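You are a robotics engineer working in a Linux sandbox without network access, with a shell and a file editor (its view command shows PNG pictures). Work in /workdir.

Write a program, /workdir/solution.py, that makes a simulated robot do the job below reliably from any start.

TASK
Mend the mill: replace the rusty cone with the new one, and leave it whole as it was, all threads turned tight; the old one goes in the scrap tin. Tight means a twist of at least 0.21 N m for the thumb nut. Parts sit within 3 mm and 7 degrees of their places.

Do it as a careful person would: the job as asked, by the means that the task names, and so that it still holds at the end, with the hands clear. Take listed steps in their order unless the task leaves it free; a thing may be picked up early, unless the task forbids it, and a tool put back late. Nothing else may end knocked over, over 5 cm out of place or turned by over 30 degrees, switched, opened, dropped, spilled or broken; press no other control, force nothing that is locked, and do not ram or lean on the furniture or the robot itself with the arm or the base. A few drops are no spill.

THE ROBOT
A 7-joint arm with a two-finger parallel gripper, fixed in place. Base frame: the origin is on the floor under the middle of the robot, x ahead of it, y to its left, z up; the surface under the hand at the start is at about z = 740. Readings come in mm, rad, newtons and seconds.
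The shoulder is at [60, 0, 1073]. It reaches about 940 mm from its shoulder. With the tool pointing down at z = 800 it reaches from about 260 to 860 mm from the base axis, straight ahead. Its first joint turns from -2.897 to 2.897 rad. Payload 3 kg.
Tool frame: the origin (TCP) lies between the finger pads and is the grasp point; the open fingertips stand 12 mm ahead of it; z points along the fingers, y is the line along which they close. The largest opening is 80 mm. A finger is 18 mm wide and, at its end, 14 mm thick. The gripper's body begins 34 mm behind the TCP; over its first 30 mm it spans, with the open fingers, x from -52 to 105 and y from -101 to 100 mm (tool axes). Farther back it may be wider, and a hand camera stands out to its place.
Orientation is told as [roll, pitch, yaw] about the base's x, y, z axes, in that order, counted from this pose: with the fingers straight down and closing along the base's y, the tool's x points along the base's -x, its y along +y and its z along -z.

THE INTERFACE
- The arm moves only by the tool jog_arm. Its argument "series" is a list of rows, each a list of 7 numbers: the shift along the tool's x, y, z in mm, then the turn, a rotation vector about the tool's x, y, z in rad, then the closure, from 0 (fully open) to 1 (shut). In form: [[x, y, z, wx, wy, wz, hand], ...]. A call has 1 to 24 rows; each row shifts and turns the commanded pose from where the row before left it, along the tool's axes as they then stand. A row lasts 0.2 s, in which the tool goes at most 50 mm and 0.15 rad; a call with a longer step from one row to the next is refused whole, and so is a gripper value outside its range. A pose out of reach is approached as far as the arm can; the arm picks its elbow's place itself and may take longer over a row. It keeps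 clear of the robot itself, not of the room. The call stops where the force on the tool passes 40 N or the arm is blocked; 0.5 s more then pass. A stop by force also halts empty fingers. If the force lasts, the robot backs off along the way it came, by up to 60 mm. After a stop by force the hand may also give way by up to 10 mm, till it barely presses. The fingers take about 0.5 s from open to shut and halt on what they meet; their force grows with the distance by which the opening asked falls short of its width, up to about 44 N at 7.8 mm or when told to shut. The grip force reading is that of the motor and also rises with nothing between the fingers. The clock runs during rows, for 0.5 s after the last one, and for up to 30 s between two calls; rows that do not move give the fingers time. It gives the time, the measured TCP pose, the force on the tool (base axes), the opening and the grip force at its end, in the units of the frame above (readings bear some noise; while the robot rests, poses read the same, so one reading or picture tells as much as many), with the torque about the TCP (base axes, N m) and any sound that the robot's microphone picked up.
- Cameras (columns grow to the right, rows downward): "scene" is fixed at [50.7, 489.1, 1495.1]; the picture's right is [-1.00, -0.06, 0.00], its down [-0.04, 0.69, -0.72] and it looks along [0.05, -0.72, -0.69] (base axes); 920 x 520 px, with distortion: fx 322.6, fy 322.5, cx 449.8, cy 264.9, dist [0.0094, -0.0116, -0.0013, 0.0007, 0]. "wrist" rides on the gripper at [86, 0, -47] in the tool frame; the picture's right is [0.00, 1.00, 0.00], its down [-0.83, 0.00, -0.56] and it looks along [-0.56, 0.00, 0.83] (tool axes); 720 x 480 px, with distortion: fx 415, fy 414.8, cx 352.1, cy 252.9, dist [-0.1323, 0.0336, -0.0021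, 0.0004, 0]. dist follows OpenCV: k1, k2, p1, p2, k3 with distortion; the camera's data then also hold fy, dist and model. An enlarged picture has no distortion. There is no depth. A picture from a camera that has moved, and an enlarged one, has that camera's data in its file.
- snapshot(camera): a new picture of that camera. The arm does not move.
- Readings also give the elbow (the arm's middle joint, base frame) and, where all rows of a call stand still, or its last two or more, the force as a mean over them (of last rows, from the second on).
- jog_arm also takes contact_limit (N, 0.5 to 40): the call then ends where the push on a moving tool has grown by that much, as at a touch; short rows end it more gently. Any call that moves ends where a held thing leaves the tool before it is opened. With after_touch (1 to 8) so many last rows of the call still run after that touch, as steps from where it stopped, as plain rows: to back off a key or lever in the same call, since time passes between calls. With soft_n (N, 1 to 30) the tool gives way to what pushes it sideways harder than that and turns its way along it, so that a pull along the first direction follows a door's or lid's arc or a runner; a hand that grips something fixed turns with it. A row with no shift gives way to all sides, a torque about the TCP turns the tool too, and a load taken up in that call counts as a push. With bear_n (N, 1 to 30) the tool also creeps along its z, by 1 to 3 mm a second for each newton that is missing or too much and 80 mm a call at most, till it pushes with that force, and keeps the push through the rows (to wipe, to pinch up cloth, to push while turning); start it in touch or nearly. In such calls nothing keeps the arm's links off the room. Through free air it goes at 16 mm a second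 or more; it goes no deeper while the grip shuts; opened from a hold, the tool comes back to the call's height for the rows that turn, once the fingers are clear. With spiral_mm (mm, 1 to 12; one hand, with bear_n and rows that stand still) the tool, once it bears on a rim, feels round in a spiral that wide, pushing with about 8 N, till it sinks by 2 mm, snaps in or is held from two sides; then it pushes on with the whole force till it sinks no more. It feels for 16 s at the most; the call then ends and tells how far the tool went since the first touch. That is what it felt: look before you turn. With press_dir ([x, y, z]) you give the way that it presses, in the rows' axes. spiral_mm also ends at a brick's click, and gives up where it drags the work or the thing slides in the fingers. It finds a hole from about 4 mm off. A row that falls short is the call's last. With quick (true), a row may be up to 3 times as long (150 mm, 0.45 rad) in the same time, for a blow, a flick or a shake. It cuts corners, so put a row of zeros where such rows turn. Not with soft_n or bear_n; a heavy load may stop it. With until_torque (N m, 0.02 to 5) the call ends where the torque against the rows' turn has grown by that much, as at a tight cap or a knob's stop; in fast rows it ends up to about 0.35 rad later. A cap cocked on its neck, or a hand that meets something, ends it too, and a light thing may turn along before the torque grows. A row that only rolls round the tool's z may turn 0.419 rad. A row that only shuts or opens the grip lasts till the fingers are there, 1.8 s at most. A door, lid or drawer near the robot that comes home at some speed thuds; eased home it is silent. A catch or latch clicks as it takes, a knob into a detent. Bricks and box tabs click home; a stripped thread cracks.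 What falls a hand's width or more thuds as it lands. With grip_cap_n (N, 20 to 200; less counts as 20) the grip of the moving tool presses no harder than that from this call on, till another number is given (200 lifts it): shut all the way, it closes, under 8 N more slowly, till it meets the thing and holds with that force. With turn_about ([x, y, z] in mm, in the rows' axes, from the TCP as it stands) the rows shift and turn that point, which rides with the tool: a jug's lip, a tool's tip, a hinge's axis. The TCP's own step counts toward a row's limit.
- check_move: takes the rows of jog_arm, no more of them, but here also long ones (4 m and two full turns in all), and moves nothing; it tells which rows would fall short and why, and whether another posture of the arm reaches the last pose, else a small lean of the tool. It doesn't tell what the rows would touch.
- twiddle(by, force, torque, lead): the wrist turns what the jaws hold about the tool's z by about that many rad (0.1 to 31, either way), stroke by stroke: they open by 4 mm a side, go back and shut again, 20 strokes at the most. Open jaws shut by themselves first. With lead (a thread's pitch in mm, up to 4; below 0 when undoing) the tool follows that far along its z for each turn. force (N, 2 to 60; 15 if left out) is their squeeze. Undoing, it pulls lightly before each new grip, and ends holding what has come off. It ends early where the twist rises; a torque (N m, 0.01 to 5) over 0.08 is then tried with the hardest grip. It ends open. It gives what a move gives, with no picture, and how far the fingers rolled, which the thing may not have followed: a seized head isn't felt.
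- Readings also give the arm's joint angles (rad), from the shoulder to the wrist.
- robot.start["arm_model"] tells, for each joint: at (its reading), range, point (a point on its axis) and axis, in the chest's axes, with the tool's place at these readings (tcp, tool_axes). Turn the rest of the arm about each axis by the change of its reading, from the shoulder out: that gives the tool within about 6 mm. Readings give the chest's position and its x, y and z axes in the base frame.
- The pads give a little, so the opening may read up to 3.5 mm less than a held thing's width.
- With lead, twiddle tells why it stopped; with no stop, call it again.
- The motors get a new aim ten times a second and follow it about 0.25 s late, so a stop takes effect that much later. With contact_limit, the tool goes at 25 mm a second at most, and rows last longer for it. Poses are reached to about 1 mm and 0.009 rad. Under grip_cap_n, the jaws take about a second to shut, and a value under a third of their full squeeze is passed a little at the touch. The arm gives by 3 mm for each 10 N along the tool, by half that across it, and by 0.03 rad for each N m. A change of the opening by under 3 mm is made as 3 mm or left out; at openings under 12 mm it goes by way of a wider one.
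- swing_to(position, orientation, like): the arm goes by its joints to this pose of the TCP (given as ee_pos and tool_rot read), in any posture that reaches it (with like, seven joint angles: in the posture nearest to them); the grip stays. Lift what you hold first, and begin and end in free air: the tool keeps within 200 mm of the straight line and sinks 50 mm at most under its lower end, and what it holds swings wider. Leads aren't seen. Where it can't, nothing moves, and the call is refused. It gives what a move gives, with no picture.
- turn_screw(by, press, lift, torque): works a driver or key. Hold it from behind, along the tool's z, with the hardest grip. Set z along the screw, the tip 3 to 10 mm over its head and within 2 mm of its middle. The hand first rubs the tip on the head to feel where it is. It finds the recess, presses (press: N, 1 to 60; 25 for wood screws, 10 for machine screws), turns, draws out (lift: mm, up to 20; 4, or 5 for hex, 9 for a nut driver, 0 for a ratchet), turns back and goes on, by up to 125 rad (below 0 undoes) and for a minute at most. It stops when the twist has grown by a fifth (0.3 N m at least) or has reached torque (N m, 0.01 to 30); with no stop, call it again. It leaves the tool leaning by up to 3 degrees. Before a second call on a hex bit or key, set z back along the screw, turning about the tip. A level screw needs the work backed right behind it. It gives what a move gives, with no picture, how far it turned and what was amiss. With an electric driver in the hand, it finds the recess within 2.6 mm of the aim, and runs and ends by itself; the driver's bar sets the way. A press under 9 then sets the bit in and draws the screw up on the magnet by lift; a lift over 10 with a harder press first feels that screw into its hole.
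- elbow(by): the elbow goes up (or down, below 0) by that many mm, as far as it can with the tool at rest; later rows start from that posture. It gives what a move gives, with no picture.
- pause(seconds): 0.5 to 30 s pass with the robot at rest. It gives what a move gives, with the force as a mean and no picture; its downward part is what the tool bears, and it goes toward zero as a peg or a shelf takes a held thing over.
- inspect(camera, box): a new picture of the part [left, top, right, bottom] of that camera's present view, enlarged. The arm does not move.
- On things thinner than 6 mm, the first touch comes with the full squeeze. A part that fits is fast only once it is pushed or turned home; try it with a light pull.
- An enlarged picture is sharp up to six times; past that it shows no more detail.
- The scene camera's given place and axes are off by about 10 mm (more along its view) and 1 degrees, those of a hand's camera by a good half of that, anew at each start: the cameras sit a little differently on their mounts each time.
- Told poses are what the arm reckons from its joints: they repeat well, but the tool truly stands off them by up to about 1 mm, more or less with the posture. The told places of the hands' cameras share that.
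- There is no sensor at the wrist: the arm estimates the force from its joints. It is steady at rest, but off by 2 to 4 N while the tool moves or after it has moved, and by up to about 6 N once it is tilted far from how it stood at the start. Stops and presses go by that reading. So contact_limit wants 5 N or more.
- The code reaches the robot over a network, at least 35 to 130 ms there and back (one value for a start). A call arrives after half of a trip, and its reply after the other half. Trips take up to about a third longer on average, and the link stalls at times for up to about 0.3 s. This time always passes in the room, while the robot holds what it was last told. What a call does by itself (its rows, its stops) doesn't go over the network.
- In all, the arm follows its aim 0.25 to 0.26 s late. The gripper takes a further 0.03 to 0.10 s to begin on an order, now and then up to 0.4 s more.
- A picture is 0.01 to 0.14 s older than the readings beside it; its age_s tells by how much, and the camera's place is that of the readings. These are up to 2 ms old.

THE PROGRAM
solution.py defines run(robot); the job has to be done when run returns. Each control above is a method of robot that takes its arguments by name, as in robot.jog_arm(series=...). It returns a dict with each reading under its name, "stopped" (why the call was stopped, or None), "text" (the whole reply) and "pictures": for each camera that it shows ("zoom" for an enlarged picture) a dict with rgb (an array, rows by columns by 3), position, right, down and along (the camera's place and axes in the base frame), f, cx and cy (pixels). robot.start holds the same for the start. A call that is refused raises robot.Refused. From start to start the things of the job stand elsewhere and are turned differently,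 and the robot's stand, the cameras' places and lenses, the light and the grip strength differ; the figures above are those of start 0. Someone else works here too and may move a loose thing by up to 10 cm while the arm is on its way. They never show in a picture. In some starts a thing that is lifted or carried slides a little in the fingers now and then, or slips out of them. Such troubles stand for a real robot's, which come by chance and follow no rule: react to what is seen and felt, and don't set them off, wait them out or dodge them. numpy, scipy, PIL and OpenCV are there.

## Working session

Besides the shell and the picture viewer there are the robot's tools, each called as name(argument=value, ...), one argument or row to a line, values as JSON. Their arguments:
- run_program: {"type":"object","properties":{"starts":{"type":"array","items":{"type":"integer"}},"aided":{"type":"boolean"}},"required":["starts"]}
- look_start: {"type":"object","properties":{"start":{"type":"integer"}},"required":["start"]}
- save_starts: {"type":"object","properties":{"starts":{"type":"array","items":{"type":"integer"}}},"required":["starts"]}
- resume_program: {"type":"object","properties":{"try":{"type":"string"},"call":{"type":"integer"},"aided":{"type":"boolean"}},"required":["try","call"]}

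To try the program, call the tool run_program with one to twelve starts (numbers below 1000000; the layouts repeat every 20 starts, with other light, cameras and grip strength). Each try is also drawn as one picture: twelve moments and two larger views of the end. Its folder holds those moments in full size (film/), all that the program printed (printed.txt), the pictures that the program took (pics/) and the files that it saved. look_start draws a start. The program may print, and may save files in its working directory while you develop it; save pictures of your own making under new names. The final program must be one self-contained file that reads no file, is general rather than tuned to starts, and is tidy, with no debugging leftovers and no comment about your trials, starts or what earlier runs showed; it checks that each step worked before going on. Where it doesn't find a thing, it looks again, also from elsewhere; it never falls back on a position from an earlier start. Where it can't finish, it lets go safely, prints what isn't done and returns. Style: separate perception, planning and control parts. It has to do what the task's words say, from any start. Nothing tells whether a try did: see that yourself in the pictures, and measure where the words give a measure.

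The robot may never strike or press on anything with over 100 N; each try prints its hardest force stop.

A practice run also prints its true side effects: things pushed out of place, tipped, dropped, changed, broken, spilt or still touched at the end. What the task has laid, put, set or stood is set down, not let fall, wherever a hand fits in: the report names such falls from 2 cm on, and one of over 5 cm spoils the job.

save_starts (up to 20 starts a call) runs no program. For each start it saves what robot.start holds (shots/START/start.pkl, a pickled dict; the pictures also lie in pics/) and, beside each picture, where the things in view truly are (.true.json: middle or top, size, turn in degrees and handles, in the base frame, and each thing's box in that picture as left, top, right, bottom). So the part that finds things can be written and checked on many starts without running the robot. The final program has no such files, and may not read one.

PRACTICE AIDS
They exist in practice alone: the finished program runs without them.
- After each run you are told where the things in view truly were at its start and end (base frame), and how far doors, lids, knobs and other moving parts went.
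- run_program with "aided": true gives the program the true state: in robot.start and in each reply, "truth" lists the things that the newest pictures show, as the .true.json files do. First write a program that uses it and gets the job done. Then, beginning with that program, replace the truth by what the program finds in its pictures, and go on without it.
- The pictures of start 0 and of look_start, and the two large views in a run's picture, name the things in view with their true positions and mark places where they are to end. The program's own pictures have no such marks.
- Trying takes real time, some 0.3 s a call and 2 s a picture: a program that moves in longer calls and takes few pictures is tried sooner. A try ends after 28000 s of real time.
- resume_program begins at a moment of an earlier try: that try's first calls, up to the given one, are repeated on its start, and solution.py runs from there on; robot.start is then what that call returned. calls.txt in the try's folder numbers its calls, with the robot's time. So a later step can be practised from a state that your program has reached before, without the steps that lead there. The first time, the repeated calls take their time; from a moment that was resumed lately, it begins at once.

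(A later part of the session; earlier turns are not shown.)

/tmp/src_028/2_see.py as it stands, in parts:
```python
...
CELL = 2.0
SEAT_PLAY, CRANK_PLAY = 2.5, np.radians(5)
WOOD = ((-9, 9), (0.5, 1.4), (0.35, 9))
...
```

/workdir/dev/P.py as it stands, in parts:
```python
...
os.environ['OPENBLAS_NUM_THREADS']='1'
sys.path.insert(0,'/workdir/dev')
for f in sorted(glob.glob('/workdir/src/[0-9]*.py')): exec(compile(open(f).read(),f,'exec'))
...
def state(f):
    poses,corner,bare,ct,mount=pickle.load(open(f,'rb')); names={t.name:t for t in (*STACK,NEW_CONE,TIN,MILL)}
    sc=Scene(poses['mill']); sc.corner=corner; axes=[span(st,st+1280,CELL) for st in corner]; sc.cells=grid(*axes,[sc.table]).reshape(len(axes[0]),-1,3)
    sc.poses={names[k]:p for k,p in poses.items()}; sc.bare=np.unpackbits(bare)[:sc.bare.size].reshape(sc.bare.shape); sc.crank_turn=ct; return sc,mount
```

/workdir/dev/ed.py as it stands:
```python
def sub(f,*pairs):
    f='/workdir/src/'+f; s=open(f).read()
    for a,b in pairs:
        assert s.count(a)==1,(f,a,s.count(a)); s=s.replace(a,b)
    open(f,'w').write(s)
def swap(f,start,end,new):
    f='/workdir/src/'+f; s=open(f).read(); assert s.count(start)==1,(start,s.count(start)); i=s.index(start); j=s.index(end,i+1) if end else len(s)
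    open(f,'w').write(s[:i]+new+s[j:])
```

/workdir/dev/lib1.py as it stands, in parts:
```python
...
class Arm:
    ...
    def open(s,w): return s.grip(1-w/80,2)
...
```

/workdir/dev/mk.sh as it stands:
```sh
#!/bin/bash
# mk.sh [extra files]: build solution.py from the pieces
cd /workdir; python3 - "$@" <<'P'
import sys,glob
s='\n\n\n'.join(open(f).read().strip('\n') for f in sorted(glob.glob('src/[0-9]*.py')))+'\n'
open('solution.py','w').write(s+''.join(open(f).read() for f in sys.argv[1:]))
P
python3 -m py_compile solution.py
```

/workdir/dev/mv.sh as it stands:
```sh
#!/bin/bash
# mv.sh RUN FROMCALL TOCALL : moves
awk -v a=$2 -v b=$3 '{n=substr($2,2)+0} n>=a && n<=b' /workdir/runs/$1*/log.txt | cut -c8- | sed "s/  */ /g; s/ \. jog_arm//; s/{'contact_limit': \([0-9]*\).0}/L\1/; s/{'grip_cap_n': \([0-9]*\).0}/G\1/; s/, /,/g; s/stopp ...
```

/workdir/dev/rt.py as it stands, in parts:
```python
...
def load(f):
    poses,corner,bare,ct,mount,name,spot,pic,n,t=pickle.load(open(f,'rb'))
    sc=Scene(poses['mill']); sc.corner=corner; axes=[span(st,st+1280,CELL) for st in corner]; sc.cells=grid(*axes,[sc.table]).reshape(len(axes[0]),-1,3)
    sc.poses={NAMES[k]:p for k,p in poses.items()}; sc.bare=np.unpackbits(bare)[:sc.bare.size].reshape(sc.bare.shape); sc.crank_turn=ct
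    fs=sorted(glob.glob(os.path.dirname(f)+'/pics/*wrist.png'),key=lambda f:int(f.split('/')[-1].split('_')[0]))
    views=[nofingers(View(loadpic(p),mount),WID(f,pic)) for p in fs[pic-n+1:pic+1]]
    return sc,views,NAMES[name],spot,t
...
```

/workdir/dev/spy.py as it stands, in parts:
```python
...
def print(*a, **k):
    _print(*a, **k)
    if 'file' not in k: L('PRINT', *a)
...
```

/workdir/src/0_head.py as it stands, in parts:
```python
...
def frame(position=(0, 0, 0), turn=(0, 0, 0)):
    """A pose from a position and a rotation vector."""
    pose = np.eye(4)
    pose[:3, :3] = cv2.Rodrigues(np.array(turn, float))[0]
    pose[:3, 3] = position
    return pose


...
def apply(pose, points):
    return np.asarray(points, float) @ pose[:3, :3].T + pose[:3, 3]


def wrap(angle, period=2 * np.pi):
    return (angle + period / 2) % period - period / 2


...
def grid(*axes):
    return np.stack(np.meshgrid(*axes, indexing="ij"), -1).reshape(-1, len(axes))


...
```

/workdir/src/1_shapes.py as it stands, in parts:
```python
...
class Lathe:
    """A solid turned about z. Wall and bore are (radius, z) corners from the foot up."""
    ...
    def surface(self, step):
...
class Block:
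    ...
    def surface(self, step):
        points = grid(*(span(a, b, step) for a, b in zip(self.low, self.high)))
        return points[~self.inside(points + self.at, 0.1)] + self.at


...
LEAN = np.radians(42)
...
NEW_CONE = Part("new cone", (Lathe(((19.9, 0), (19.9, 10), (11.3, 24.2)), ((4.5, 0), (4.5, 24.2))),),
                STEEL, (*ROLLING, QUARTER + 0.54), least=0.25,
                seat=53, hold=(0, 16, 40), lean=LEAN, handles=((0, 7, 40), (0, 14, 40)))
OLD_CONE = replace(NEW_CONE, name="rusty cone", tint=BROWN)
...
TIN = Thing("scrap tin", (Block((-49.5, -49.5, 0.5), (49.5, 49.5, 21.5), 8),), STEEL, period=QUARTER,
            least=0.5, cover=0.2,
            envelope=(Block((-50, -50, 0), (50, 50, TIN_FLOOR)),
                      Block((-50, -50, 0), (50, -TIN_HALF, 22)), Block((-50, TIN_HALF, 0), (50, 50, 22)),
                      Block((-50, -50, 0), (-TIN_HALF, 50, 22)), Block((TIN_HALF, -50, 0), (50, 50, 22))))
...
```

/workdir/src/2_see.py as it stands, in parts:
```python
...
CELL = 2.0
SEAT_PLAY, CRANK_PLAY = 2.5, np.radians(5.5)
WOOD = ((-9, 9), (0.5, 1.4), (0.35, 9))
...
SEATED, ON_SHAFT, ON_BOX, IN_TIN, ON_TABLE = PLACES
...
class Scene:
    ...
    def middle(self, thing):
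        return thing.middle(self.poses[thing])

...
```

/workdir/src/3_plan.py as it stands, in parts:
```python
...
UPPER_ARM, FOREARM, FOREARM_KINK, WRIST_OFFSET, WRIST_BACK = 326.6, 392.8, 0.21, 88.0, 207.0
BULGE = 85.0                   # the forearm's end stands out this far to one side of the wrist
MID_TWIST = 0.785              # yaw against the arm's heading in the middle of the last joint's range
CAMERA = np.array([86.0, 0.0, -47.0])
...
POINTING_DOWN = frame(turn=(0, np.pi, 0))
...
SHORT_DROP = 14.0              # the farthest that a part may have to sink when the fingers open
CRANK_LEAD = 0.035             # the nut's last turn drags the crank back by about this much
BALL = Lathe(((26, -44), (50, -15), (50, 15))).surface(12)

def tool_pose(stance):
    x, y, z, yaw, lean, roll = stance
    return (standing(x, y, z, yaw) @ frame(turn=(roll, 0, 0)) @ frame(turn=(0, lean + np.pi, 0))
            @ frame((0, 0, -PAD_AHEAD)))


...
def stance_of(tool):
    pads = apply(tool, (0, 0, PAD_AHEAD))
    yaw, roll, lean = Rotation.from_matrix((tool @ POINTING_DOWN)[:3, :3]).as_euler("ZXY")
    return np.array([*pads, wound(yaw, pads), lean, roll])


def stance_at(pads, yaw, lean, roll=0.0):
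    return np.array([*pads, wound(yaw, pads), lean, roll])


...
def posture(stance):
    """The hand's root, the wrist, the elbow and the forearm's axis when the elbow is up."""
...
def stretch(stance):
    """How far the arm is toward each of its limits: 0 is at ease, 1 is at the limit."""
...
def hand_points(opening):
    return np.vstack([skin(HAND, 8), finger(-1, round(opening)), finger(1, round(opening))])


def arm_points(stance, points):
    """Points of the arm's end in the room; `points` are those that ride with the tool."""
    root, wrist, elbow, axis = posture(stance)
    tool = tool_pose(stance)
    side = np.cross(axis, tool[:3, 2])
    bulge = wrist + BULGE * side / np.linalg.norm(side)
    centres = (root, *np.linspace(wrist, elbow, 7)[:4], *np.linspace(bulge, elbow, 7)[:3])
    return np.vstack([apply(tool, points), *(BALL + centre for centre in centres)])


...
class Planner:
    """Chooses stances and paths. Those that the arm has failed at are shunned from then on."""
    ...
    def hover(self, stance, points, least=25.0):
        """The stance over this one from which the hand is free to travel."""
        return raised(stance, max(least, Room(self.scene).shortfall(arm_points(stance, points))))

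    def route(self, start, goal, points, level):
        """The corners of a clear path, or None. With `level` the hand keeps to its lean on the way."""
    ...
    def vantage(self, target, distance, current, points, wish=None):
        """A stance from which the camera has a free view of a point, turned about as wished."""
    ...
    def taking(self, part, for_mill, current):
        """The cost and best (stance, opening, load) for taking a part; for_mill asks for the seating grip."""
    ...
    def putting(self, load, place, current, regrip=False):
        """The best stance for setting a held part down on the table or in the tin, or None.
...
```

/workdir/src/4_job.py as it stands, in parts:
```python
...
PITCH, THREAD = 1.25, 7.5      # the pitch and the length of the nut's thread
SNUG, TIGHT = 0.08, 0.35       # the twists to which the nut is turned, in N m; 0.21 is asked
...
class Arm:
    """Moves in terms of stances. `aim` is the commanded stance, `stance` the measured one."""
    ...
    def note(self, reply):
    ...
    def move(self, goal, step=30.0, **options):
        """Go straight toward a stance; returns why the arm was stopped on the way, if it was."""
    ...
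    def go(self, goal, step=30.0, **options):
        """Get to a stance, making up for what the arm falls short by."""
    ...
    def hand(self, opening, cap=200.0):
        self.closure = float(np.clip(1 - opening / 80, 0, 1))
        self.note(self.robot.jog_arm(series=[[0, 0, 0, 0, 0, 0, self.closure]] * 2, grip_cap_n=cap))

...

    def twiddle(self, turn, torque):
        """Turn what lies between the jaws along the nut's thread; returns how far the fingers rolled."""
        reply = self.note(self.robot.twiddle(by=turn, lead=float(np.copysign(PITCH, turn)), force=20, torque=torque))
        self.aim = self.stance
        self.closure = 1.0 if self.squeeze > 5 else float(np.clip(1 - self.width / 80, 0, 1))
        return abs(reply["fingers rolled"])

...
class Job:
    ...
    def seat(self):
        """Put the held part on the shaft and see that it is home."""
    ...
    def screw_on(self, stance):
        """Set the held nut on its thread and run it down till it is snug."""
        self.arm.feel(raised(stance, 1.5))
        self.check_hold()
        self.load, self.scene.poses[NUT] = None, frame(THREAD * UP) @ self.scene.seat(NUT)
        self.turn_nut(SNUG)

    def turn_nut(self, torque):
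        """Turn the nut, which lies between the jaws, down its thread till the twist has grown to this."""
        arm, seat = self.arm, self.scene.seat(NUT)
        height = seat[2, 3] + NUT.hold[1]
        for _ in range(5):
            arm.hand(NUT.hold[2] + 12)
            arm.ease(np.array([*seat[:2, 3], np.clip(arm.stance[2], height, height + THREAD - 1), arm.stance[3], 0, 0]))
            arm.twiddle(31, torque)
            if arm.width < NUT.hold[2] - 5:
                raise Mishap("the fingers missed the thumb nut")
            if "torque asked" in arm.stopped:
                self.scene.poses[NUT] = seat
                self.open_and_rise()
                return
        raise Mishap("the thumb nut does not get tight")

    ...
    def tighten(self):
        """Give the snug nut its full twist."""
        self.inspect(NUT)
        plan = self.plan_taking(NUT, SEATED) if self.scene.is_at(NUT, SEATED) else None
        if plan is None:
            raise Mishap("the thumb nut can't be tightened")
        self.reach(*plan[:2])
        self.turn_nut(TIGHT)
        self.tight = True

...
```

resume_program(
  try="034_start24",
  call=462,
  aided=true,
)

```text
start 24: the program ran to its end; ended at 1273 s after 40 calls; force stops 0; side effects: none; picture: runs/036_start24/film.png
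truly, at the start (base frame, mm): cone middle [710.0, -20.0, 752.0], turned -101.0 degrees; mill housing middle [660.0, 125.0, 814.0], turned -90.0 degrees; seed hopper middle [660.0, 125.0, 852.0], turned -90.0 degrees; hopper lid middle [660.0, 125.0, 886.0], turned -90.0 degrees; mill crank middle [660.0, 94.0, 915.0], turned -90.0 degrees; thumb nut middle [660.0, 125.0, 919.0], turned -90.0 degrees; scrap tin top [720.0, 369.0, 744.0], turned -122.0 degrees; poppy mill middle [655.0, 125.0, 832.0], turned -90.0 degrees; red slider middle [605.0, -15.0, 753.0], turned -100.0 degrees; swivel cover middle [425.0, 285.0, 752.0], turned -92.0 degrees; mill leaflet middle [878.0, -37.0, 873.0], turned -97.0 degrees
truly, at the end (base frame, mm): mill housing middle [661.0, 124.0, 814.0], turned -90.0 degrees; seed hopper middle [661.0, 125.0, 852.0], turned -91.0 degrees; hopper lid middle [660.0, 125.0, 886.0], turned -91.0 degrees; mill crank middle [660.0, 94.0, 915.0], turned -90.0 degrees; thumb nut middle [660.0, 125.0, 919.0], turned -137.0 degrees; rusty cone middle [719.0, 370.0, 756.0], turned -120.0 degrees; scrap tin top [720.0, 369.0, 744.0], turned -122.0 degrees; poppy mill middle [655.0, 125.0, 832.0], turned -91.0 degrees; red slider middle [605.0, -15.0, 753.0], turned -100.0 degrees; mill leaflet middle [878.0, -37.0, 873.0], turned -97.0 degrees; scrap tin middle [720.0, 369.0, 751.0], turned -122.0 degrees; swivel cover middle [425.0, 285.0, 752.0], turned -92.0 degrees; pin cap middle [640.0, -253.0, 748.0], turned -90.0 degrees; pin cap middle [710.0, -253.0, 748.0], turned -90.0 degrees
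0.08 0.035 [-74.0, -88.0, -90.0] ue asked for
0.12 0.017 [-86.0, -88.0, -90.0] ue asked for
0.16 0.035 [-85.0, -88.0, -90.0] ue asked for
0.21 0.297 [-100.0, -88.0, -90.0] ue asked for
0.25 0.017 [-119.0, -88.0, -90.0] ue asked for
0.28 0.297 [-125.0, -88.0, -90.0] ue asked for
0.31 0.367 [-130.0, -89.0, -90.0] ue asked for
0.35 3.718 [-137.0, -90.0, -91.0] ue asked for
time: 1272.7
ee_pos: [660.4, 126.0, 924.6]
tool_rot: [0.0, 0.0, 0.988]
wrist_force: [-1.1, 0.1, -0.3]
mean force: [-1.48, 0.3, -0.43]
ft_torque: [0.16, -0.19, -0.05]
width: 46.0
gripper_force: 0.1
joint angles: [0.255, 0.37, -0.051, 1.967, 0.026, 0.805, -0.799]
elbow: [246.1, 44.0, 1338.0]
chest position: [-0.1, -0.1, 1073.1]
chest axes: [[1.0, 0.0, 0.0], [0.0, 1.0, 0.0], [0.0, 0.0, 1.0]]
fingers rolled: 3.718
strokes: 4
stopped: the twist at the wrist rose to the torque asked for
```

```bash
cd /workdir; cat > dev/probe.py <<'E'

def run(robot):
    arm = Arm(robot); arm.closure = 1 - 42 / 80; home = arm.aim.copy()
    def truth():
        T = {t['name']: t for t in robot.snapshot(camera='scene')['truth']}
        T.update({t['name']: t for t in robot.snapshot(camera='wrist')['truth']})
        return [round(T[k].get('yaw')) for k in ('thumb nut', 'mill crank', 'poppy mill') if k in T]
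    for force, torque in [(60, 0.35)] * 5 + [(60, 0.31)] * 4 + [(20, 0.31)] * 4:
        arm.hand(42); arm.go(home); a = truth()
        r = arm.note(robot.twiddle(by=8, lead=1.25, force=force, torque=torque)); arm.aim = arm.stance; arm.closure = 1 - arm.width / 80
        b = truth(); print(force, torque, a, r['fingers rolled'], r['strokes'], b, arm.stopped[-5:])
        arm.hand(42); arm.go(home * [1, 1, 1, 0, 1, 1]); arm.hand(0); arm.move(arm.aim + [0, 0, 0, np.radians(wrap(-68 - b[0], 360)), 0, 0]); arm.aim = arm.stance
E
dev/mk.sh dev/probe.py
```

```text
(no output)
```

resume_program(
  try="034_start24",
  call=462,
  aided=true,
)

```text
start 24: the program ran to its end; ended at 1529 s after 143 calls; force stops 0; side effects: poppymill nut is still touched; picture: runs/037_start24/film.png
truly, at the start (base frame, mm): cone middle [710.0, -20.0, 752.0], turned -101.0 degrees; mill housing middle [660.0, 125.0, 814.0], turned -90.0 degrees; seed hopper middle [660.0, 125.0, 852.0], turned -90.0 degrees; hopper lid middle [660.0, 125.0, 886.0], turned -90.0 degrees; mill crank middle [660.0, 94.0, 915.0], turned -90.0 degrees; thumb nut middle [660.0, 125.0, 919.0], turned -90.0 degrees; scrap tin top [720.0, 369.0, 744.0], turned -122.0 degrees; poppy mill middle [655.0, 125.0, 832.0], turned -90.0 degrees; red slider middle [605.0, -15.0, 753.0], turned -100.0 degrees; swivel cover middle [425.0, 285.0, 752.0], turned -92.0 degrees; mill leaflet middle [878.0, -37.0, 873.0], turned -97.0 degrees
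truly, at the end (base frame, mm): mill housing middle [661.0, 124.0, 814.0], turned -91.0 degrees; seed hopper middle [661.0, 124.0, 852.0], turned -94.0 degrees; hopper lid middle [660.0, 125.0, 886.0], turned -96.0 degrees; mill crank middle [657.0, 93.0, 915.0], turned -95.0 degrees; thumb nut middle [660.0, 124.0, 919.0], turned -66.0 degrees; rusty cone middle [719.0, 370.0, 756.0], turned -120.0 degrees; scrap tin top [720.0, 369.0, 744.0], turned -122.0 degrees; poppy mill middle [655.0, 124.0, 832.0], turned -91.0 degrees; red slider middle [605.0, -15.0, 753.0], turned -100.0 degrees; mill leaflet middle [878.0, -37.0, 873.0], turned -97.0 degrees; scrap tin middle [720.0, 369.0, 751.0], turned -122.0 degrees; swivel cover middle [425.0, 285.0, 752.0], turned -92.0 degrees; pin cap middle [640.0, -253.0, 748.0], turned -90.0 degrees; pin cap middle [710.0, -253.0, 748.0], turned -90.0 degrees
60 0.35 [-68, -88, -90] 0.82 2 [-135, -89, -90] d for
60 0.35 [-68, -89, -90] 0.82 2 [-131, -89, -90] d for
60 0.35 [-71, -89, -90] 0.82 2 [-137, -90, -90] d for
60 0.35 [-68, -89, -90] 0.82 2 [-135, -90, -90] d for
60 0.35 [-68, -90, -90] 0.82 2 [-135, -90, -90] d for
60 0.31 [-68, -90, -90] 0.82 2 [-128, -91, -90] d for
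60 0.31 [-68, -90, -90] 0.82 2 [-124, -91, -90] d for
60 0.31 [-69, -90, -90] 0.82 2 [-123, -91, -90] d for
60 0.31 [-69, -91, -90] 0.82 2 [-130, -91, -90] d for
20 0.31 [-73, -91, -90] 1.309 2 [-125, -92, -90] d for
20 0.31 [-68, -91, -90] 4.59 4 [-138, -93, -90] d for
20 0.31 [-68, -93, -90] 3.211 4 [-138, -94, -90] d for
20 0.31 [-64, -94, -90] 3.578 4 [-137, -96, -91] d for
```

```bash
cd /workdir/dev; cat > /tmp/e.py <<'E'
import sys; sys.path.insert(0,'/workdir/dev')
from ed import *
sub('4_job.py',
('''    def twiddle(self, turn, torque):''','''    def twiddle(self, turn, torque, force=20.0):'''),
('''        reply = self.note(self.robot.twiddle(by=turn, lead=float(np.copysign(PITCH, turn)), force=20, torque=torque))
''','''        lead = float(np.copysign(PITCH, turn))
        reply = self.note(self.robot.twiddle(by=turn, lead=lead, force=force, torque=torque))
'''),
('''    def turn_nut(self, torque):''','''    def turn_nut(self, torque, force):'''),
('''            arm.twiddle(31, torque)''','''            arm.twiddle(31, torque, force)'''),
('''self.turn_nut(SNUG)''','''self.turn_nut(SNUG, force=20.0)'''),
('''self.turn_nut(TIGHT)''','''self.turn_nut(TIGHT, force=60.0)'''))
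sub('3_plan.py',('CRANK_LEAD = 0.035 ','CRANK_LEAD = 0.015 '))
sub('2_see.py',('np.radians(5.5)','np.radians(5)'))
E
python3 /tmp/e.py; cd ..; n=$(grep -m1 "PRINT.*force on the tool" runs/034_start23/log.txt | awk '{print substr($2,2)}'); W=150 dev/mv.sh 034_start23 $((n-9)) $n | tail -9;  n=$(grep -m1 "met something" runs/034_start30/log.txt | awk '{print substr($2,2)}'); W=150 dev/mv.sh 034_start30 $((n-4)) $((n+14)) | grep -v "^#[0-9]* [0-9]* \["; grep -h "check_move" runs/034_*/log.txt | cut -c1-200
```

```text
#334 10 [380.0,197.9,845.8] [-0.003,0.735,1.305] F [0.7,-2.9,-0.5] w 52.8 g 0.1 q3 -0.2 elb 1354
#335 confirm grinding ring True pic 44 [360.6 127. 739.9] sup 0.91 on the table err [-0.4 1. -0.1] tilt 0/0 yaw -90.0/0
#335 grasp grinding ring mill [360.6 127. 772.4] [75.1 42. 0. ] 72
#336 2 G200 [380.3,197.8,845.9] [-0.002,0.735,1.305] F [0.7,-2.9,-0.5] w 71.7 g 0.0 q3 -0.2 elb 1354
#338 4 [361.0,128.4,799.4] [-0.002,0.733,1.306] F [-0.3,-1.4,0.2] w 71.7 g 0.1 q3 -0.3 elb 1351
#339 5 L9 [361.4,128.9,781.9] [-0.002,0.735,1.305] F [1.3,-1.9,1.3] w 71.7 g 0.0 q3 -0.3 elb 1341
#340 4 L9 [361.5,128.8,781.0] [-0.002,0.735,1.307] F [1.2,-1.8,1.7] w 71.7 g 0.0 row 2: TOUCH
#340 PRINT Mishap: the arm was row 2: TOUCH
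#340 == free_hand
#198 confirm scrap tin True pic 25 [738.5 283.5 739.4] sup 0.93 76.1 err [-0.5 0.5 -7.6] tilt 0/0 yaw -104.0/76
#201 5 L8 [739.8,281.8,780.8] [-0.002,0.729,-1.313] F [-1.1,1.1,-0.8] w 38.5 g 25.7 row 3: the arm was blocked; the commanded pose is now the measured
#201 lower rusty cone 19.2
#201 PRINT Mishap: the rusty cone met something on the way down.
#201 == free_hand
#202 . pause 0 {'seconds': 1.5} [739.6,281.6,780.3] [-0.002,0.73,-1.311] F [-1.0,0.8,-0.8] w 38.5 g 26.2 q3 0.2 elb 1160
#203 6 L14 [739.5,281.4,805.1] [-0.002,0.73,-1.311] F [0.3,0.1,-1.4] w 38.5 g 25.8 q3 0.2 elb 1177
#203 == set_down in the tin
#210 confirm scrap tin True pic 26 [738.7 284. 739.4] sup 0.90 76.1 err [-0.3 1. -7.6] tilt 0/0 yaw -104.0/76
#213 5 L8 [738.5,285.4,770.5] [-0.003,0.729,2.351] F [0.3,-0.1,0.5] w 38.5 g 26.0 q3 0.2 elb 1176
#214 13 L6 [738.7,286.1,763.4] [-0.002,0.729,2.351] F [0.2,0.8,2.5] w 38.5 g 25.6 row 10: TOUCH
#214 lower rusty cone 1.8
#215 2 G200 [738.7,286.0,763.4] [-0.002,0.729,2.351] F [0.6,0.5,2.3] w 52.5 g 0.0 q3 0.2 elb 1171
```

```bash
cd /workdir; cat > /tmp/t.py <<'E'
import sys; sys.path.insert(0,'/workdir/dev')
from P import *
t=frame([739.8,281.8,780.8],Rotation.from_euler('xyz',[-0.002,0.729,-1.313]).as_rotvec())@POINTING_DOWN; s=stance_of(t)
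root,wrist,elbow,axis=posture(s); along=t[:3,2]; n=np.cross(axis,along); n/=np.linalg.norm(n)
print(root,wrist,elbow,'n',n); tip=np.array([660,125,923.])
u=np.cross(n,axis); print('tip in link5 (n, axis, u):',(tip-wrist)@n,(tip-wrist)@axis,(tip-wrist)@u)
o=(root-wrist)/88; print('tip in link6 from wrist (offset, along, n)',(tip-wrist)@o,(tip-wrist)@along,(tip-wrist)@n)
print('tip in tool',apply(np.linalg.inv(t),tip))
p=arm_points(s,hand_points(40)); print('nearest model',np.linalg.norm(p-tip,axis=1).min())
for c in grid((-62,62),(-62,62),(48,)): print('box corner in tool',apply(np.linalg.inv(t),c+[660,125,740]))
E
python3 /tmp/t.py; grep -n "^20[01] " runs/034_start30/calls.txt; W=150 dev/mv.sh 034_start30 199 200; ls runs/034_start30/film
```

```text
[775.35 148.57 935.19] [694.05 162.44 965.88] [ 364.39   77.99 1162.05] n [0.34 0.75 0.57]
tip in link5 (n, axis, u): -63.96858390917519 -2.736564208755645 17.34894297269111
tip in link6 from wrist (offset, along, n) -10.605684542006097 13.731726600668008 -63.96858390917519
tip in tool [  -3.19 -117.53 -193.27]
nearest model 19.00680615213776
box corner in tool [-126.04 -193.14 -121.83]
box corner in tool [ -36.61 -161.37  -42.03]
box corner in tool [-149.62  -73.28 -143.13]
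box corner in tool [-60.19 -41.51 -63.33]
200:200 523.3 s jog_arm
201:201 524.4 s jog_arm
#200 6 [739.6,281.3,785.5] [-0.002,0.729,-1.311] F [-0.6,0.3,-0.3] w 38.5 g 26.0 q3 0.2 elb 1164
00_0s.png
01_30s.png
02_146s.png
03_285s.png
04_353s.png
05_416s.png
06_512s.png
07_604s.png
08_772s.png
09_949s.png
10_1123s.png
11_1365s.png
```

```bash
cd /workdir/dev; cat > /tmp/e.py <<'E'
import sys; sys.path.insert(0,'/workdir/dev')
from ed import *
sub('3_plan.py',
('''BULGE = 85.0                   # the forearm's end stands out this far to one side of the wrist
''','''BULGES = (-15.0, 80.0)         # the forearm ends in two balls, which lie this far to the side of the wrist
'''),
('''BALL = Lathe(((26, -44), (50, -15), (50, 15))).surface(12)''','''BALL = Lathe(((32, -54), (60, -20), (60, 20))).surface(12)'''),
('''    bulge = wrist + BULGE * side / np.linalg.norm(side)
    centres = (root, *np.linspace(wrist, elbow, 7)[:4], *np.linspace(bulge, elbow, 7)[:3])
''','''    ends = wrist + np.outer(BULGES, side / np.linalg.norm(side))
    centres = (root, *np.linspace(ends, (elbow, elbow), 7)[:4].reshape(-1, 3))
'''))
E
python3 /tmp/e.py; cat > tin.py <<'E'
from P import *
from multiprocessing import Pool
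def one(f):
    sc,_=state(f); pl=Planner(sc); cur=stance_at((660,225,1000),2.09,LEAN)
    sc.poses[OLD_CONE]=sc.seat(OLD_CONE)
    c,(st,op,load)=pl.taking(OLD_CONE,True,cur)
    load.grip=np.linalg.inv(tool_pose(st*[1,1,1,1,1,0]))@sc.poses[OLD_CONE]; del sc.poses[OLD_CONE]
    s=pl.putting(load,IN_TIN,st)
    if s is None: return f.split('/')[-2],None
    pts=np.vstack([hand_points(40),load.body]); v=pl.vantage(sc.middle(TIN),260,st,pts,s); h=pl.hover(s,pts)
    return f.split('/')[-2],(s[:3]-sc.poses[TIN][:3,3]).round(),np.degrees(s[3:5]).round(),stretch(s).max().round(2),v is not None and pl.route(v,h,pts,True) is not None,[pl.taking(NEW_CONE,k,s)[0].__round__(1) for k in (True,False)]
fs={}
for d in sorted(glob.glob('/workdir/runs/03[124]_*')):
    L=[l for l in open(d+'/log.txt') if 'bring rusty' in l]
    if L: fs[int(d.split('start')[1])%20]=d+'/state%s.pkl'%L[0].split('#')[1].split()[0]
with Pool(2) as P_:
    for r in P_.map(one,[fs[k] for k in sorted(fs)]): print(*r)
E
python3 tin.py; timeout 400 python3 mc.py 200 | head -1
```

```text
034_start40 [-0. -0. 20.] [165.  42.] 0.5 True [np.float64(6.6), np.float64(1.6)]
031_start1 [ 0.  0. 20.] [165.  42.] 0.44 True [inf, np.float64(3.1)]
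032_start22 [-10.   2.  20.] [165.  42.] 0.23 True [np.float64(2.8), np.float64(1.0)]
034_start23 [ 0.  0. 20.] [150.  42.] 0.1 True [np.float64(1.2), np.float64(0.7)]
034_start24 [ 0. -0. 20.] [150.  42.] 0.21 True [inf, np.float64(0.8)]
032_start25 [-12.  -9.  40.] [165.  58.] 1.0 True [inf, np.float64(0.9)]
034_start26 [-11.  -0.  23.] [165.  50.] 0.59 True [np.float64(1.9), np.float64(0.8)]
034_start27 [ 0.  0. 20.] [150.  42.] 0.24 True [np.float64(1.2), np.float64(0.7)]
032_start28 [ 0. -0. 20.] [165.  42.] 0.41 True [np.float64(5.7), np.float64(1.8)]
032_start29 [ 0.  0. 20.] [165.  42.] 0.13 True [np.float64(1.0), np.float64(0.8)]
034_start30 [-0.  0. 20.] [135.  42.] 0.14 True [np.float64(0.2), np.float64(0.7)]
032_start31 [ 0.  0. 20.] [165.  42.] 0.26 True [np.float64(3.8), np.float64(0.8)]
034_start32 [-0. -0. 20.] [150.  42.] 0.07 True [inf, np.float64(4.2)]
032_start33 [ 0.  0. 20.] [150.  42.] 0.02 True [np.float64(3.0), np.float64(0.8)]
034_start34 [ 0. -0. 20.] [120.  42.] 0.19 True [inf, np.float64(1.6)]
032_start35 [ 0.  0. 20.] [165.  42.] 0.5 True [inf, np.float64(0.8)]
031_start16 [-0.  0. 20.] [180.  42.] 0.38 True [inf, np.float64(0.8)]
034_start37 [-0.  0. 23.] [150.  50.] 0.13 True [np.float64(3.7), np.float64(1.6)]
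034_start38 [ 0. -0. 20.] [150.  42.] 0.0 True [inf, np.float64(3.8)]
031_start19 [ 0.  0. 20.] [150.  42.] 0.75 True [np.float64(2.2), np.float64(1.0)]
Counter({'ok': 194, 'none drag-ok': 4, 'none nodrag': 2}) time [0.44 3.24 7.45]
```

```bash
cd /workdir; ls; wc -l src/*; cat dev/mk.sh; cat src/0_head.py src/1_shapes.py
```

```text
__pycache__
dev
pics
runs
shots
solution.py
src
start0
tab.py
v
   56 src/0_head.py
  218 src/1_shapes.py
  568 src/2_see.py
  393 src/3_plan.py
  680 src/4_job.py
 1915 total
#!/bin/bash
# mk.sh [extra files]: build solution.py from the pieces
cd /workdir; python3 - "$@" <<'P'
import sys,glob
s='\n\n\n'.join(open(f).read().strip('\n') for f in sorted(glob.glob('src/[0-9]*.py')))+'\n'
open('solution.py','w').write(s+''.join(open(f).read() for f in sys.argv[1:]))
P
python3 -m py_compile solution.py
"""Mend the poppy mill: strip the shaft, swap the rusty cone for the new one, rebuild, tighten.

The file has four parts: the shapes of the things, perception (pictures to poses), planning
(grips, parking places and paths) and control (moves and the steps of the job).
Lengths are in mm, angles in rad, poses are 4 x 4 matrices in the robot's base frame.
"""
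from contextlib import contextmanager, suppress
from copy import copy
from dataclasses import dataclass, replace
from functools import cache

import cv2
import numpy as np
from scipy.spatial.transform import Rotation

UP = np.array([0.0, 0.0, 1.0])
QUARTER = np.pi / 2


def frame(position=(0, 0, 0), turn=(0, 0, 0)):
    """A pose from a position and a rotation vector."""
    pose = np.eye(4)
    pose[:3, :3] = cv2.Rodrigues(np.array(turn, float))[0]
    pose[:3, 3] = position
    return pose


def standing(x, y, z, yaw=0.0):
    return frame((x, y, z), (0, 0, yaw))


def apply(pose, points):
    return np.asarray(points, float) @ pose[:3, :3].T + pose[:3, 3]


def wrap(angle, period=2 * np.pi):
    return (angle + period / 2) % period - period / 2


def heading(vector):
    return float(np.arctan2(vector[1], vector[0]))


def flat(angle):
    """The level unit vector with this heading."""
    return np.array([np.cos(angle), np.sin(angle), 0.0])


def grid(*axes):
    return np.stack(np.meshgrid(*axes, indexing="ij"), -1).reshape(-1, len(axes))


def span(low, high, step):
    return np.linspace(low, high, int(np.ceil(abs(high - low) / step)) + 1)


# ======================================================================================
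# Shapes
# ======================================================================================

@dataclass(frozen=True)
class Lathe:
    """A solid turned about z. Wall and bore are (radius, z) corners from the foot up."""
    wall: tuple
    bore: tuple = ()
    at: tuple = (0, 0, 0)

    def inside(self, points, slack=0.7):
        x, y, z = np.moveaxis(points - self.at, -1, 0)
        radius = np.hypot(x, y)
        radii, heights = np.array(self.wall, float).T
        outer = np.minimum(np.interp(z - slack, heights, radii, 0, 0),
                           np.interp(z + slack, heights, radii, 0, 0))
        solid = radius < outer - slack
        if self.bore:
            radii, heights = np.array(self.bore, float).T
            solid &= radius > np.interp(z, heights, radii, -9, -9) + slack
        return solid

    def edges(self, eye, step):
        """Points and directions of the rims, and of the flanks as seen from the eye.

        The bore's mouth gets many points however small it is, as it tells which end is up."""
        eye = eye - self.at
        grazing = 0.25 * np.hypot(*eye[:2])
        mouths = [c for c in self.bore[:1] if eye[2] + grazing < c[1] <= self.wall[0][1]]
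        mouths += [c for c in self.bore[-1:] if eye[2] - grazing > c[1] >= self.wall[-1][1]]
        points, tangents = [], []
        for radius, z in (*self.wall, *mouths):
            angle = span(0, 2 * np.pi, min(step / radius, 0.1 if (radius, z) in mouths else 0.35))[1:]
            ring = np.stack([np.cos(angle), np.sin(angle), 0 * angle], 1)
            points.append(ring * radius + z * UP)
            tangents.append(np.cross(UP, ring))
        for (r0, z0), (r1, z1) in zip(self.wall, self.wall[1:]):
            if z1 - z0 < 3:
                continue
            slope = (r1 - r0) / (z1 - z0)
            cosine = (r0 + slope * (eye[2] - z0)) / max(np.hypot(*eye[:2]), 1e-6)
            if abs(cosine) < 0.98:
                z = span(z0 + 1, z1 - 1, step)[:, None]
                for side in (-1, 1):
                    out = flat(heading(eye) + side * np.arccos(cosine))
                    points.append(out * (r0 + slope * (z - z0)) + z * UP)
                    tangents.append(np.tile(out * slope + UP, (len(z), 1)))
        return np.vstack(points) + self.at, np.vstack(tangents)

    def surface(self, step):
        corners = np.array([(0, self.wall[0][1]), *self.wall, (0, self.wall[-1][1])], float)
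        points = []
        for a, b in zip(corners, corners[1:]):
            for radius, z in np.linspace(a, b, int(np.linalg.norm(b - a) / step) + 2):
                angle = span(0, 2 * np.pi, step / max(radius, 1))
                points.append(np.stack([radius * np.cos(angle), radius * np.sin(angle), z + 0 * angle], 1))
        return np.vstack(points) + self.at


@dataclass(frozen=True)
class Block:
    """A box between two corners; its edges are taken to end `corner` short of each other."""
    low: tuple
    high: tuple
    corner: float = 1.0
    at: tuple = (0, 0, 0)

    def inside(self, points, slack=0.7):
        points = points - self.at
        return np.all((points > np.add(self.low, slack)) & (points < np.subtract(self.high, slack)), -1)

    def edges(self, eye, step):
        """Points and directions of the level edges."""
        points = []
        for along in (0, 1):
            axes = list(zip(self.low, self.high))
            axes[along] = span(self.low[along] + self.corner, self.high[along] - self.corner, step)
            points.append(grid(*axes))
        tangents = [np.tile(np.eye(3)[along], (len(p), 1)) for along, p in enumerate(points)]
        return np.vstack(points) + self.at, np.vstack(tangents)

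    def surface(self, step):
        points = grid(*(span(a, b, step) for a, b in zip(self.low, self.high)))
        return points[~self.inside(points + self.at, 0.1)] + self.at


def outline(solids, eye, step):
    """The edge points of a body that the eye sees, with their directions, in the body's frame."""
    points, tangents = map(np.vstack, zip(*(solid.edges(eye, step) for solid in solids)))
    sight = eye - points
    sight /= np.linalg.norm(sight, axis=1, keepdims=True)
    rays = points[:, None] + sight[:, None] * (1.5 * 1.16 ** np.arange(34))[:, None]
    seen = ~np.any([solid.inside(rays).any(1) for solid in solids], 0)
    return points[seen], tangents[seen]


@cache
def skin(solids, step=4.0):
    """Points all over a body's surface."""
    return np.vstack([solid.surface(step) for solid in solids])


def tube(radius, low, high, bore=0.0):
    return Lathe(((radius, low), (radius, high)), ((bore, low), (bore, high)) if bore else ())


@dataclass(frozen=True, eq=False)
class Thing:
    """Something to be found. Its own frame has the origin in the middle of its foot, z up."""
    name: str
    solids: tuple              # the shape that shows in pictures
    tint: tuple                # ranges of hue (degrees), saturation and lightness against the table's
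    tilts: tuple = (0.0,)      # the ways it can rest, as turns about its x
    period: float = 0.0        # the turn about its z after which it looks the same; 0 if it is round
    envelope: tuple = ()       # the room it takes up, where that is more than the shape
    least: float = 0.4         # the share of its outline that a picture has to confirm
    cover: float = 0.05        # the share of the picture round it that has to have its tint
    lying: tuple = ()          # the shape that shows when it lies on its side, where that is another

    def shape(self, pose):
        return self.lying if self.lying and abs(pose[2, 2]) < 0.5 else self.solids

    @property
    def bulk(self):
        return skin(self.envelope or self.solids)

    def middle(self, pose):
        return apply(pose, (self.bulk.min(0) + self.bulk.max(0)) / 2)

    def resting(self, tilt, yaw, spot):
        """Its pose when it rests in this way with its middle over a point of a level surface."""
        pose = frame(turn=(0, 0, yaw)) @ frame(turn=(tilt, 0, 0))
        pose[:3, 3] = spot - np.array([*self.middle(pose)[:2], apply(pose, self.bulk)[:, 2].min()])
        return pose


@dataclass(frozen=True, eq=False)
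class Part(Thing):
    """A part that goes on the mill's shaft."""
    seat: float = 0.0          # height of its foot over the table when it is on the mill
    hold: tuple = ()           # x, height and width of the grip that takes it off and puts it on
    handles: tuple = ()        # the same for grips that only shift it or turn it over, the best first
    lean: float = 0.0          # lean of the hand at which the shaft passes behind the fingers
    entry: float = 0.0         # height of the bore that first meets the shaft


ANY = (-999, 999)
BRASS = ((-14, 30), (1.12, 9), ANY)
STEEL = (ANY, (0, 0.6), (0.25, 9))
BLACK = (ANY, (0, 0.7), (0, 0.65))
RED = ((-70, -18), (0.7, 9), ANY)
BROWN = ((-70, -7), (0.3, 9), (0, 0.85))
CREAM = ((-12, 30), (0.3, 1.4), (0.5, 9))
BEECH = ((-16, 4), (0.6, 1.5), (0.35, 9))

LEAN = np.radians(42)
ROLLING = (0.0, QUARTER, np.pi)
NUT = Part("thumb nut", (Lathe(((14.8, 0), (14.8, 17.2)), ((4.2, 0), (4.2, 13))),), BRASS, ROLLING,
           seat=170, hold=(0, 11.5, 30), handles=((0, 11, 30), (0, 7, 30)))
CRANK = Part("crank", (tube(11.9, 0, 12, 4.5), Block((10, -6, 1), (72, 6, 4.7)),
                       Lathe(((10, 4.7), (10, 32), (7.6, 34.4)), at=(64, 0, 0))),
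             BLACK, (0.0, QUARTER, -QUARTER), 2 * np.pi, least=0.35,
             seat=158, hold=(0, 11, 24), handles=((64, 22, 20), (0, 11, 24), (64, 31, 20)))
LID = Part("lid", (tube(25.8, 0, 6, 4.5), tube(29.6, 6, 10), tube(12, 10, 24.3, 4.5)), BEECH,
           (*ROLLING, np.pi - 0.68), seat=134, hold=(0, 21, 24), handles=((0, 8, 59), (0, 21, 24)))
HOPPER = Part("hopper", (Lathe(((23.3, 0), (23.3, 10), (29.7, 28), (29.7, 56)), ((19.8, 0), (26.4, 28), (26.4, 56))),),
              CREAM, ROLLING, seat=84, hold=(0, 49, 59), lean=LEAN,
              handles=((0, 42, 59), (0, 32, 59), (0, 3, 47), (0, 54, 59)))
WORM = Part("feed worm", (tube(10, 4, 48), tube(8, 48, 55, 4.5)), STEEL, (0.0, QUARTER),
            envelope=(tube(10, 0, 55),), least=0.28, lying=(tube(8.2, 0, 55, 4.5),),
            seat=77, hold=(0, 43, 20), lean=LEAN, handles=((0, 34, 20), (0, 21, 20), (0, 45, 20), (0, 10, 20)))
HOUSING = Part("housing", (Lathe(((31.5, 0), (31.5, 34.6)), ((28, 0), (28, 30))), tube(19, 36, 52.3, 15)),
               RED, ROLLING, seat=48, hold=(0, 53, 38), lean=LEAN, entry=33,
               handles=((0, 22, 63), (0, 47, 38), (0, 8, 63)))
RING = Part("grinding ring", (Lathe(((27, 0), (27, 26.1)), ((21.5, 0), (14.4, 26.1))),), STEEL, ROLLING,
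            seat=53, hold=(0, 32.5, 54), lean=LEAN, entry=13, handles=((0, 13, 54), (0, 26, 54), (0, 0, 54)))
NEW_CONE = Part("new cone", (Lathe(((19.9, 0), (19.9, 10), (11.3, 24.2)), ((4.5, 0), (4.5, 24.2))),),
                STEEL, (*ROLLING, QUARTER + 0.54), least=0.25,
                seat=53, hold=(0, 16, 40), lean=LEAN, handles=((0, 7, 40), (0, 14, 40)))
OLD_CONE = replace(NEW_CONE, name="rusty cone", tint=BROWN)
STACK = (OLD_CONE, RING, HOUSING, WORM, HOPPER, LID, CRANK, NUT)
MENDED = (NEW_CONE, *STACK[1:])

BOX_TOP, BOX_HALF, SHAFT_TOP = 48.0, 62.2, 183.0
SHAFT = (tube(28.1, 48, 52.3), Lathe(((4, 53), (4, 180.4), (2.9, SHAFT_TOP))))
MILL = Thing("mill", (Block((-70.2, -70.2, 4), (70.2, 70.2, 5.5), 6),
                      Block((-BOX_HALF, -BOX_HALF, 5.5), (BOX_HALF, BOX_HALF, 45.6), 6), *SHAFT),
             BROWN, period=QUARTER, least=0.35, cover=0.2,
             envelope=(Block((-71, -71, 0), (71, 71, 7)), Block((-63, -63, 0), (63, 63, BOX_TOP)), *SHAFT,
                       Block((-81, -16, 0), (81, 16, 30)), Block((-16, -81, 0), (16, 81, 30))))

TIN_FLOOR, TIN_HALF = 4.0, 47.0
TIN = Thing("scrap tin", (Block((-49.5, -49.5, 0.5), (49.5, 49.5, 21.5), 8),), STEEL, period=QUARTER,
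            least=0.5, cover=0.2,
            envelope=(Block((-50, -50, 0), (50, 50, TIN_FLOOR)),
                      Block((-50, -50, 0), (50, -TIN_HALF, 22)), Block((-50, TIN_HALF, 0), (50, 50, 22)),
                      Block((-50, -50, 0), (-TIN_HALF, 50, 22)), Block((TIN_HALF, -50, 0), (50, 50, 22))))

PAD_AHEAD = 3.0                # the middle of the pads lies this far along the tool's z
HAND = (Block((-31, -101, -100), (31, 101, -34)), Block((-57, -15, -88), (-31, 15, -48)),
        Block((31, -5, -95), (80, 5, -68)), Block((75, -14, -82), (109, 14, -48)),
        tube(48, -160, -100), tube(60, -260, -160))


def mill_with(parts):
    """The mill as it looks with these parts seated; the crank may point anywhere and is left out."""
    seated = [replace(solid, at=(0, 0, part.seat)) for part in parts if part.period == 0 for solid in part.solids]
    return replace(MILL, solids=MILL.solids + tuple(seated))


@cache
def finger(side, opening):
    """Points on one finger, in the tool's frame."""
    x, depth, z = grid(span(-9, 9, 5), span(0, 1, 0.25), span(-34, 12, 5)).T
    return np.stack([x, side * (opening / 2 + depth * np.interp(z, (-34, -6, 12), (27, 17, 14))), z], 1)
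```

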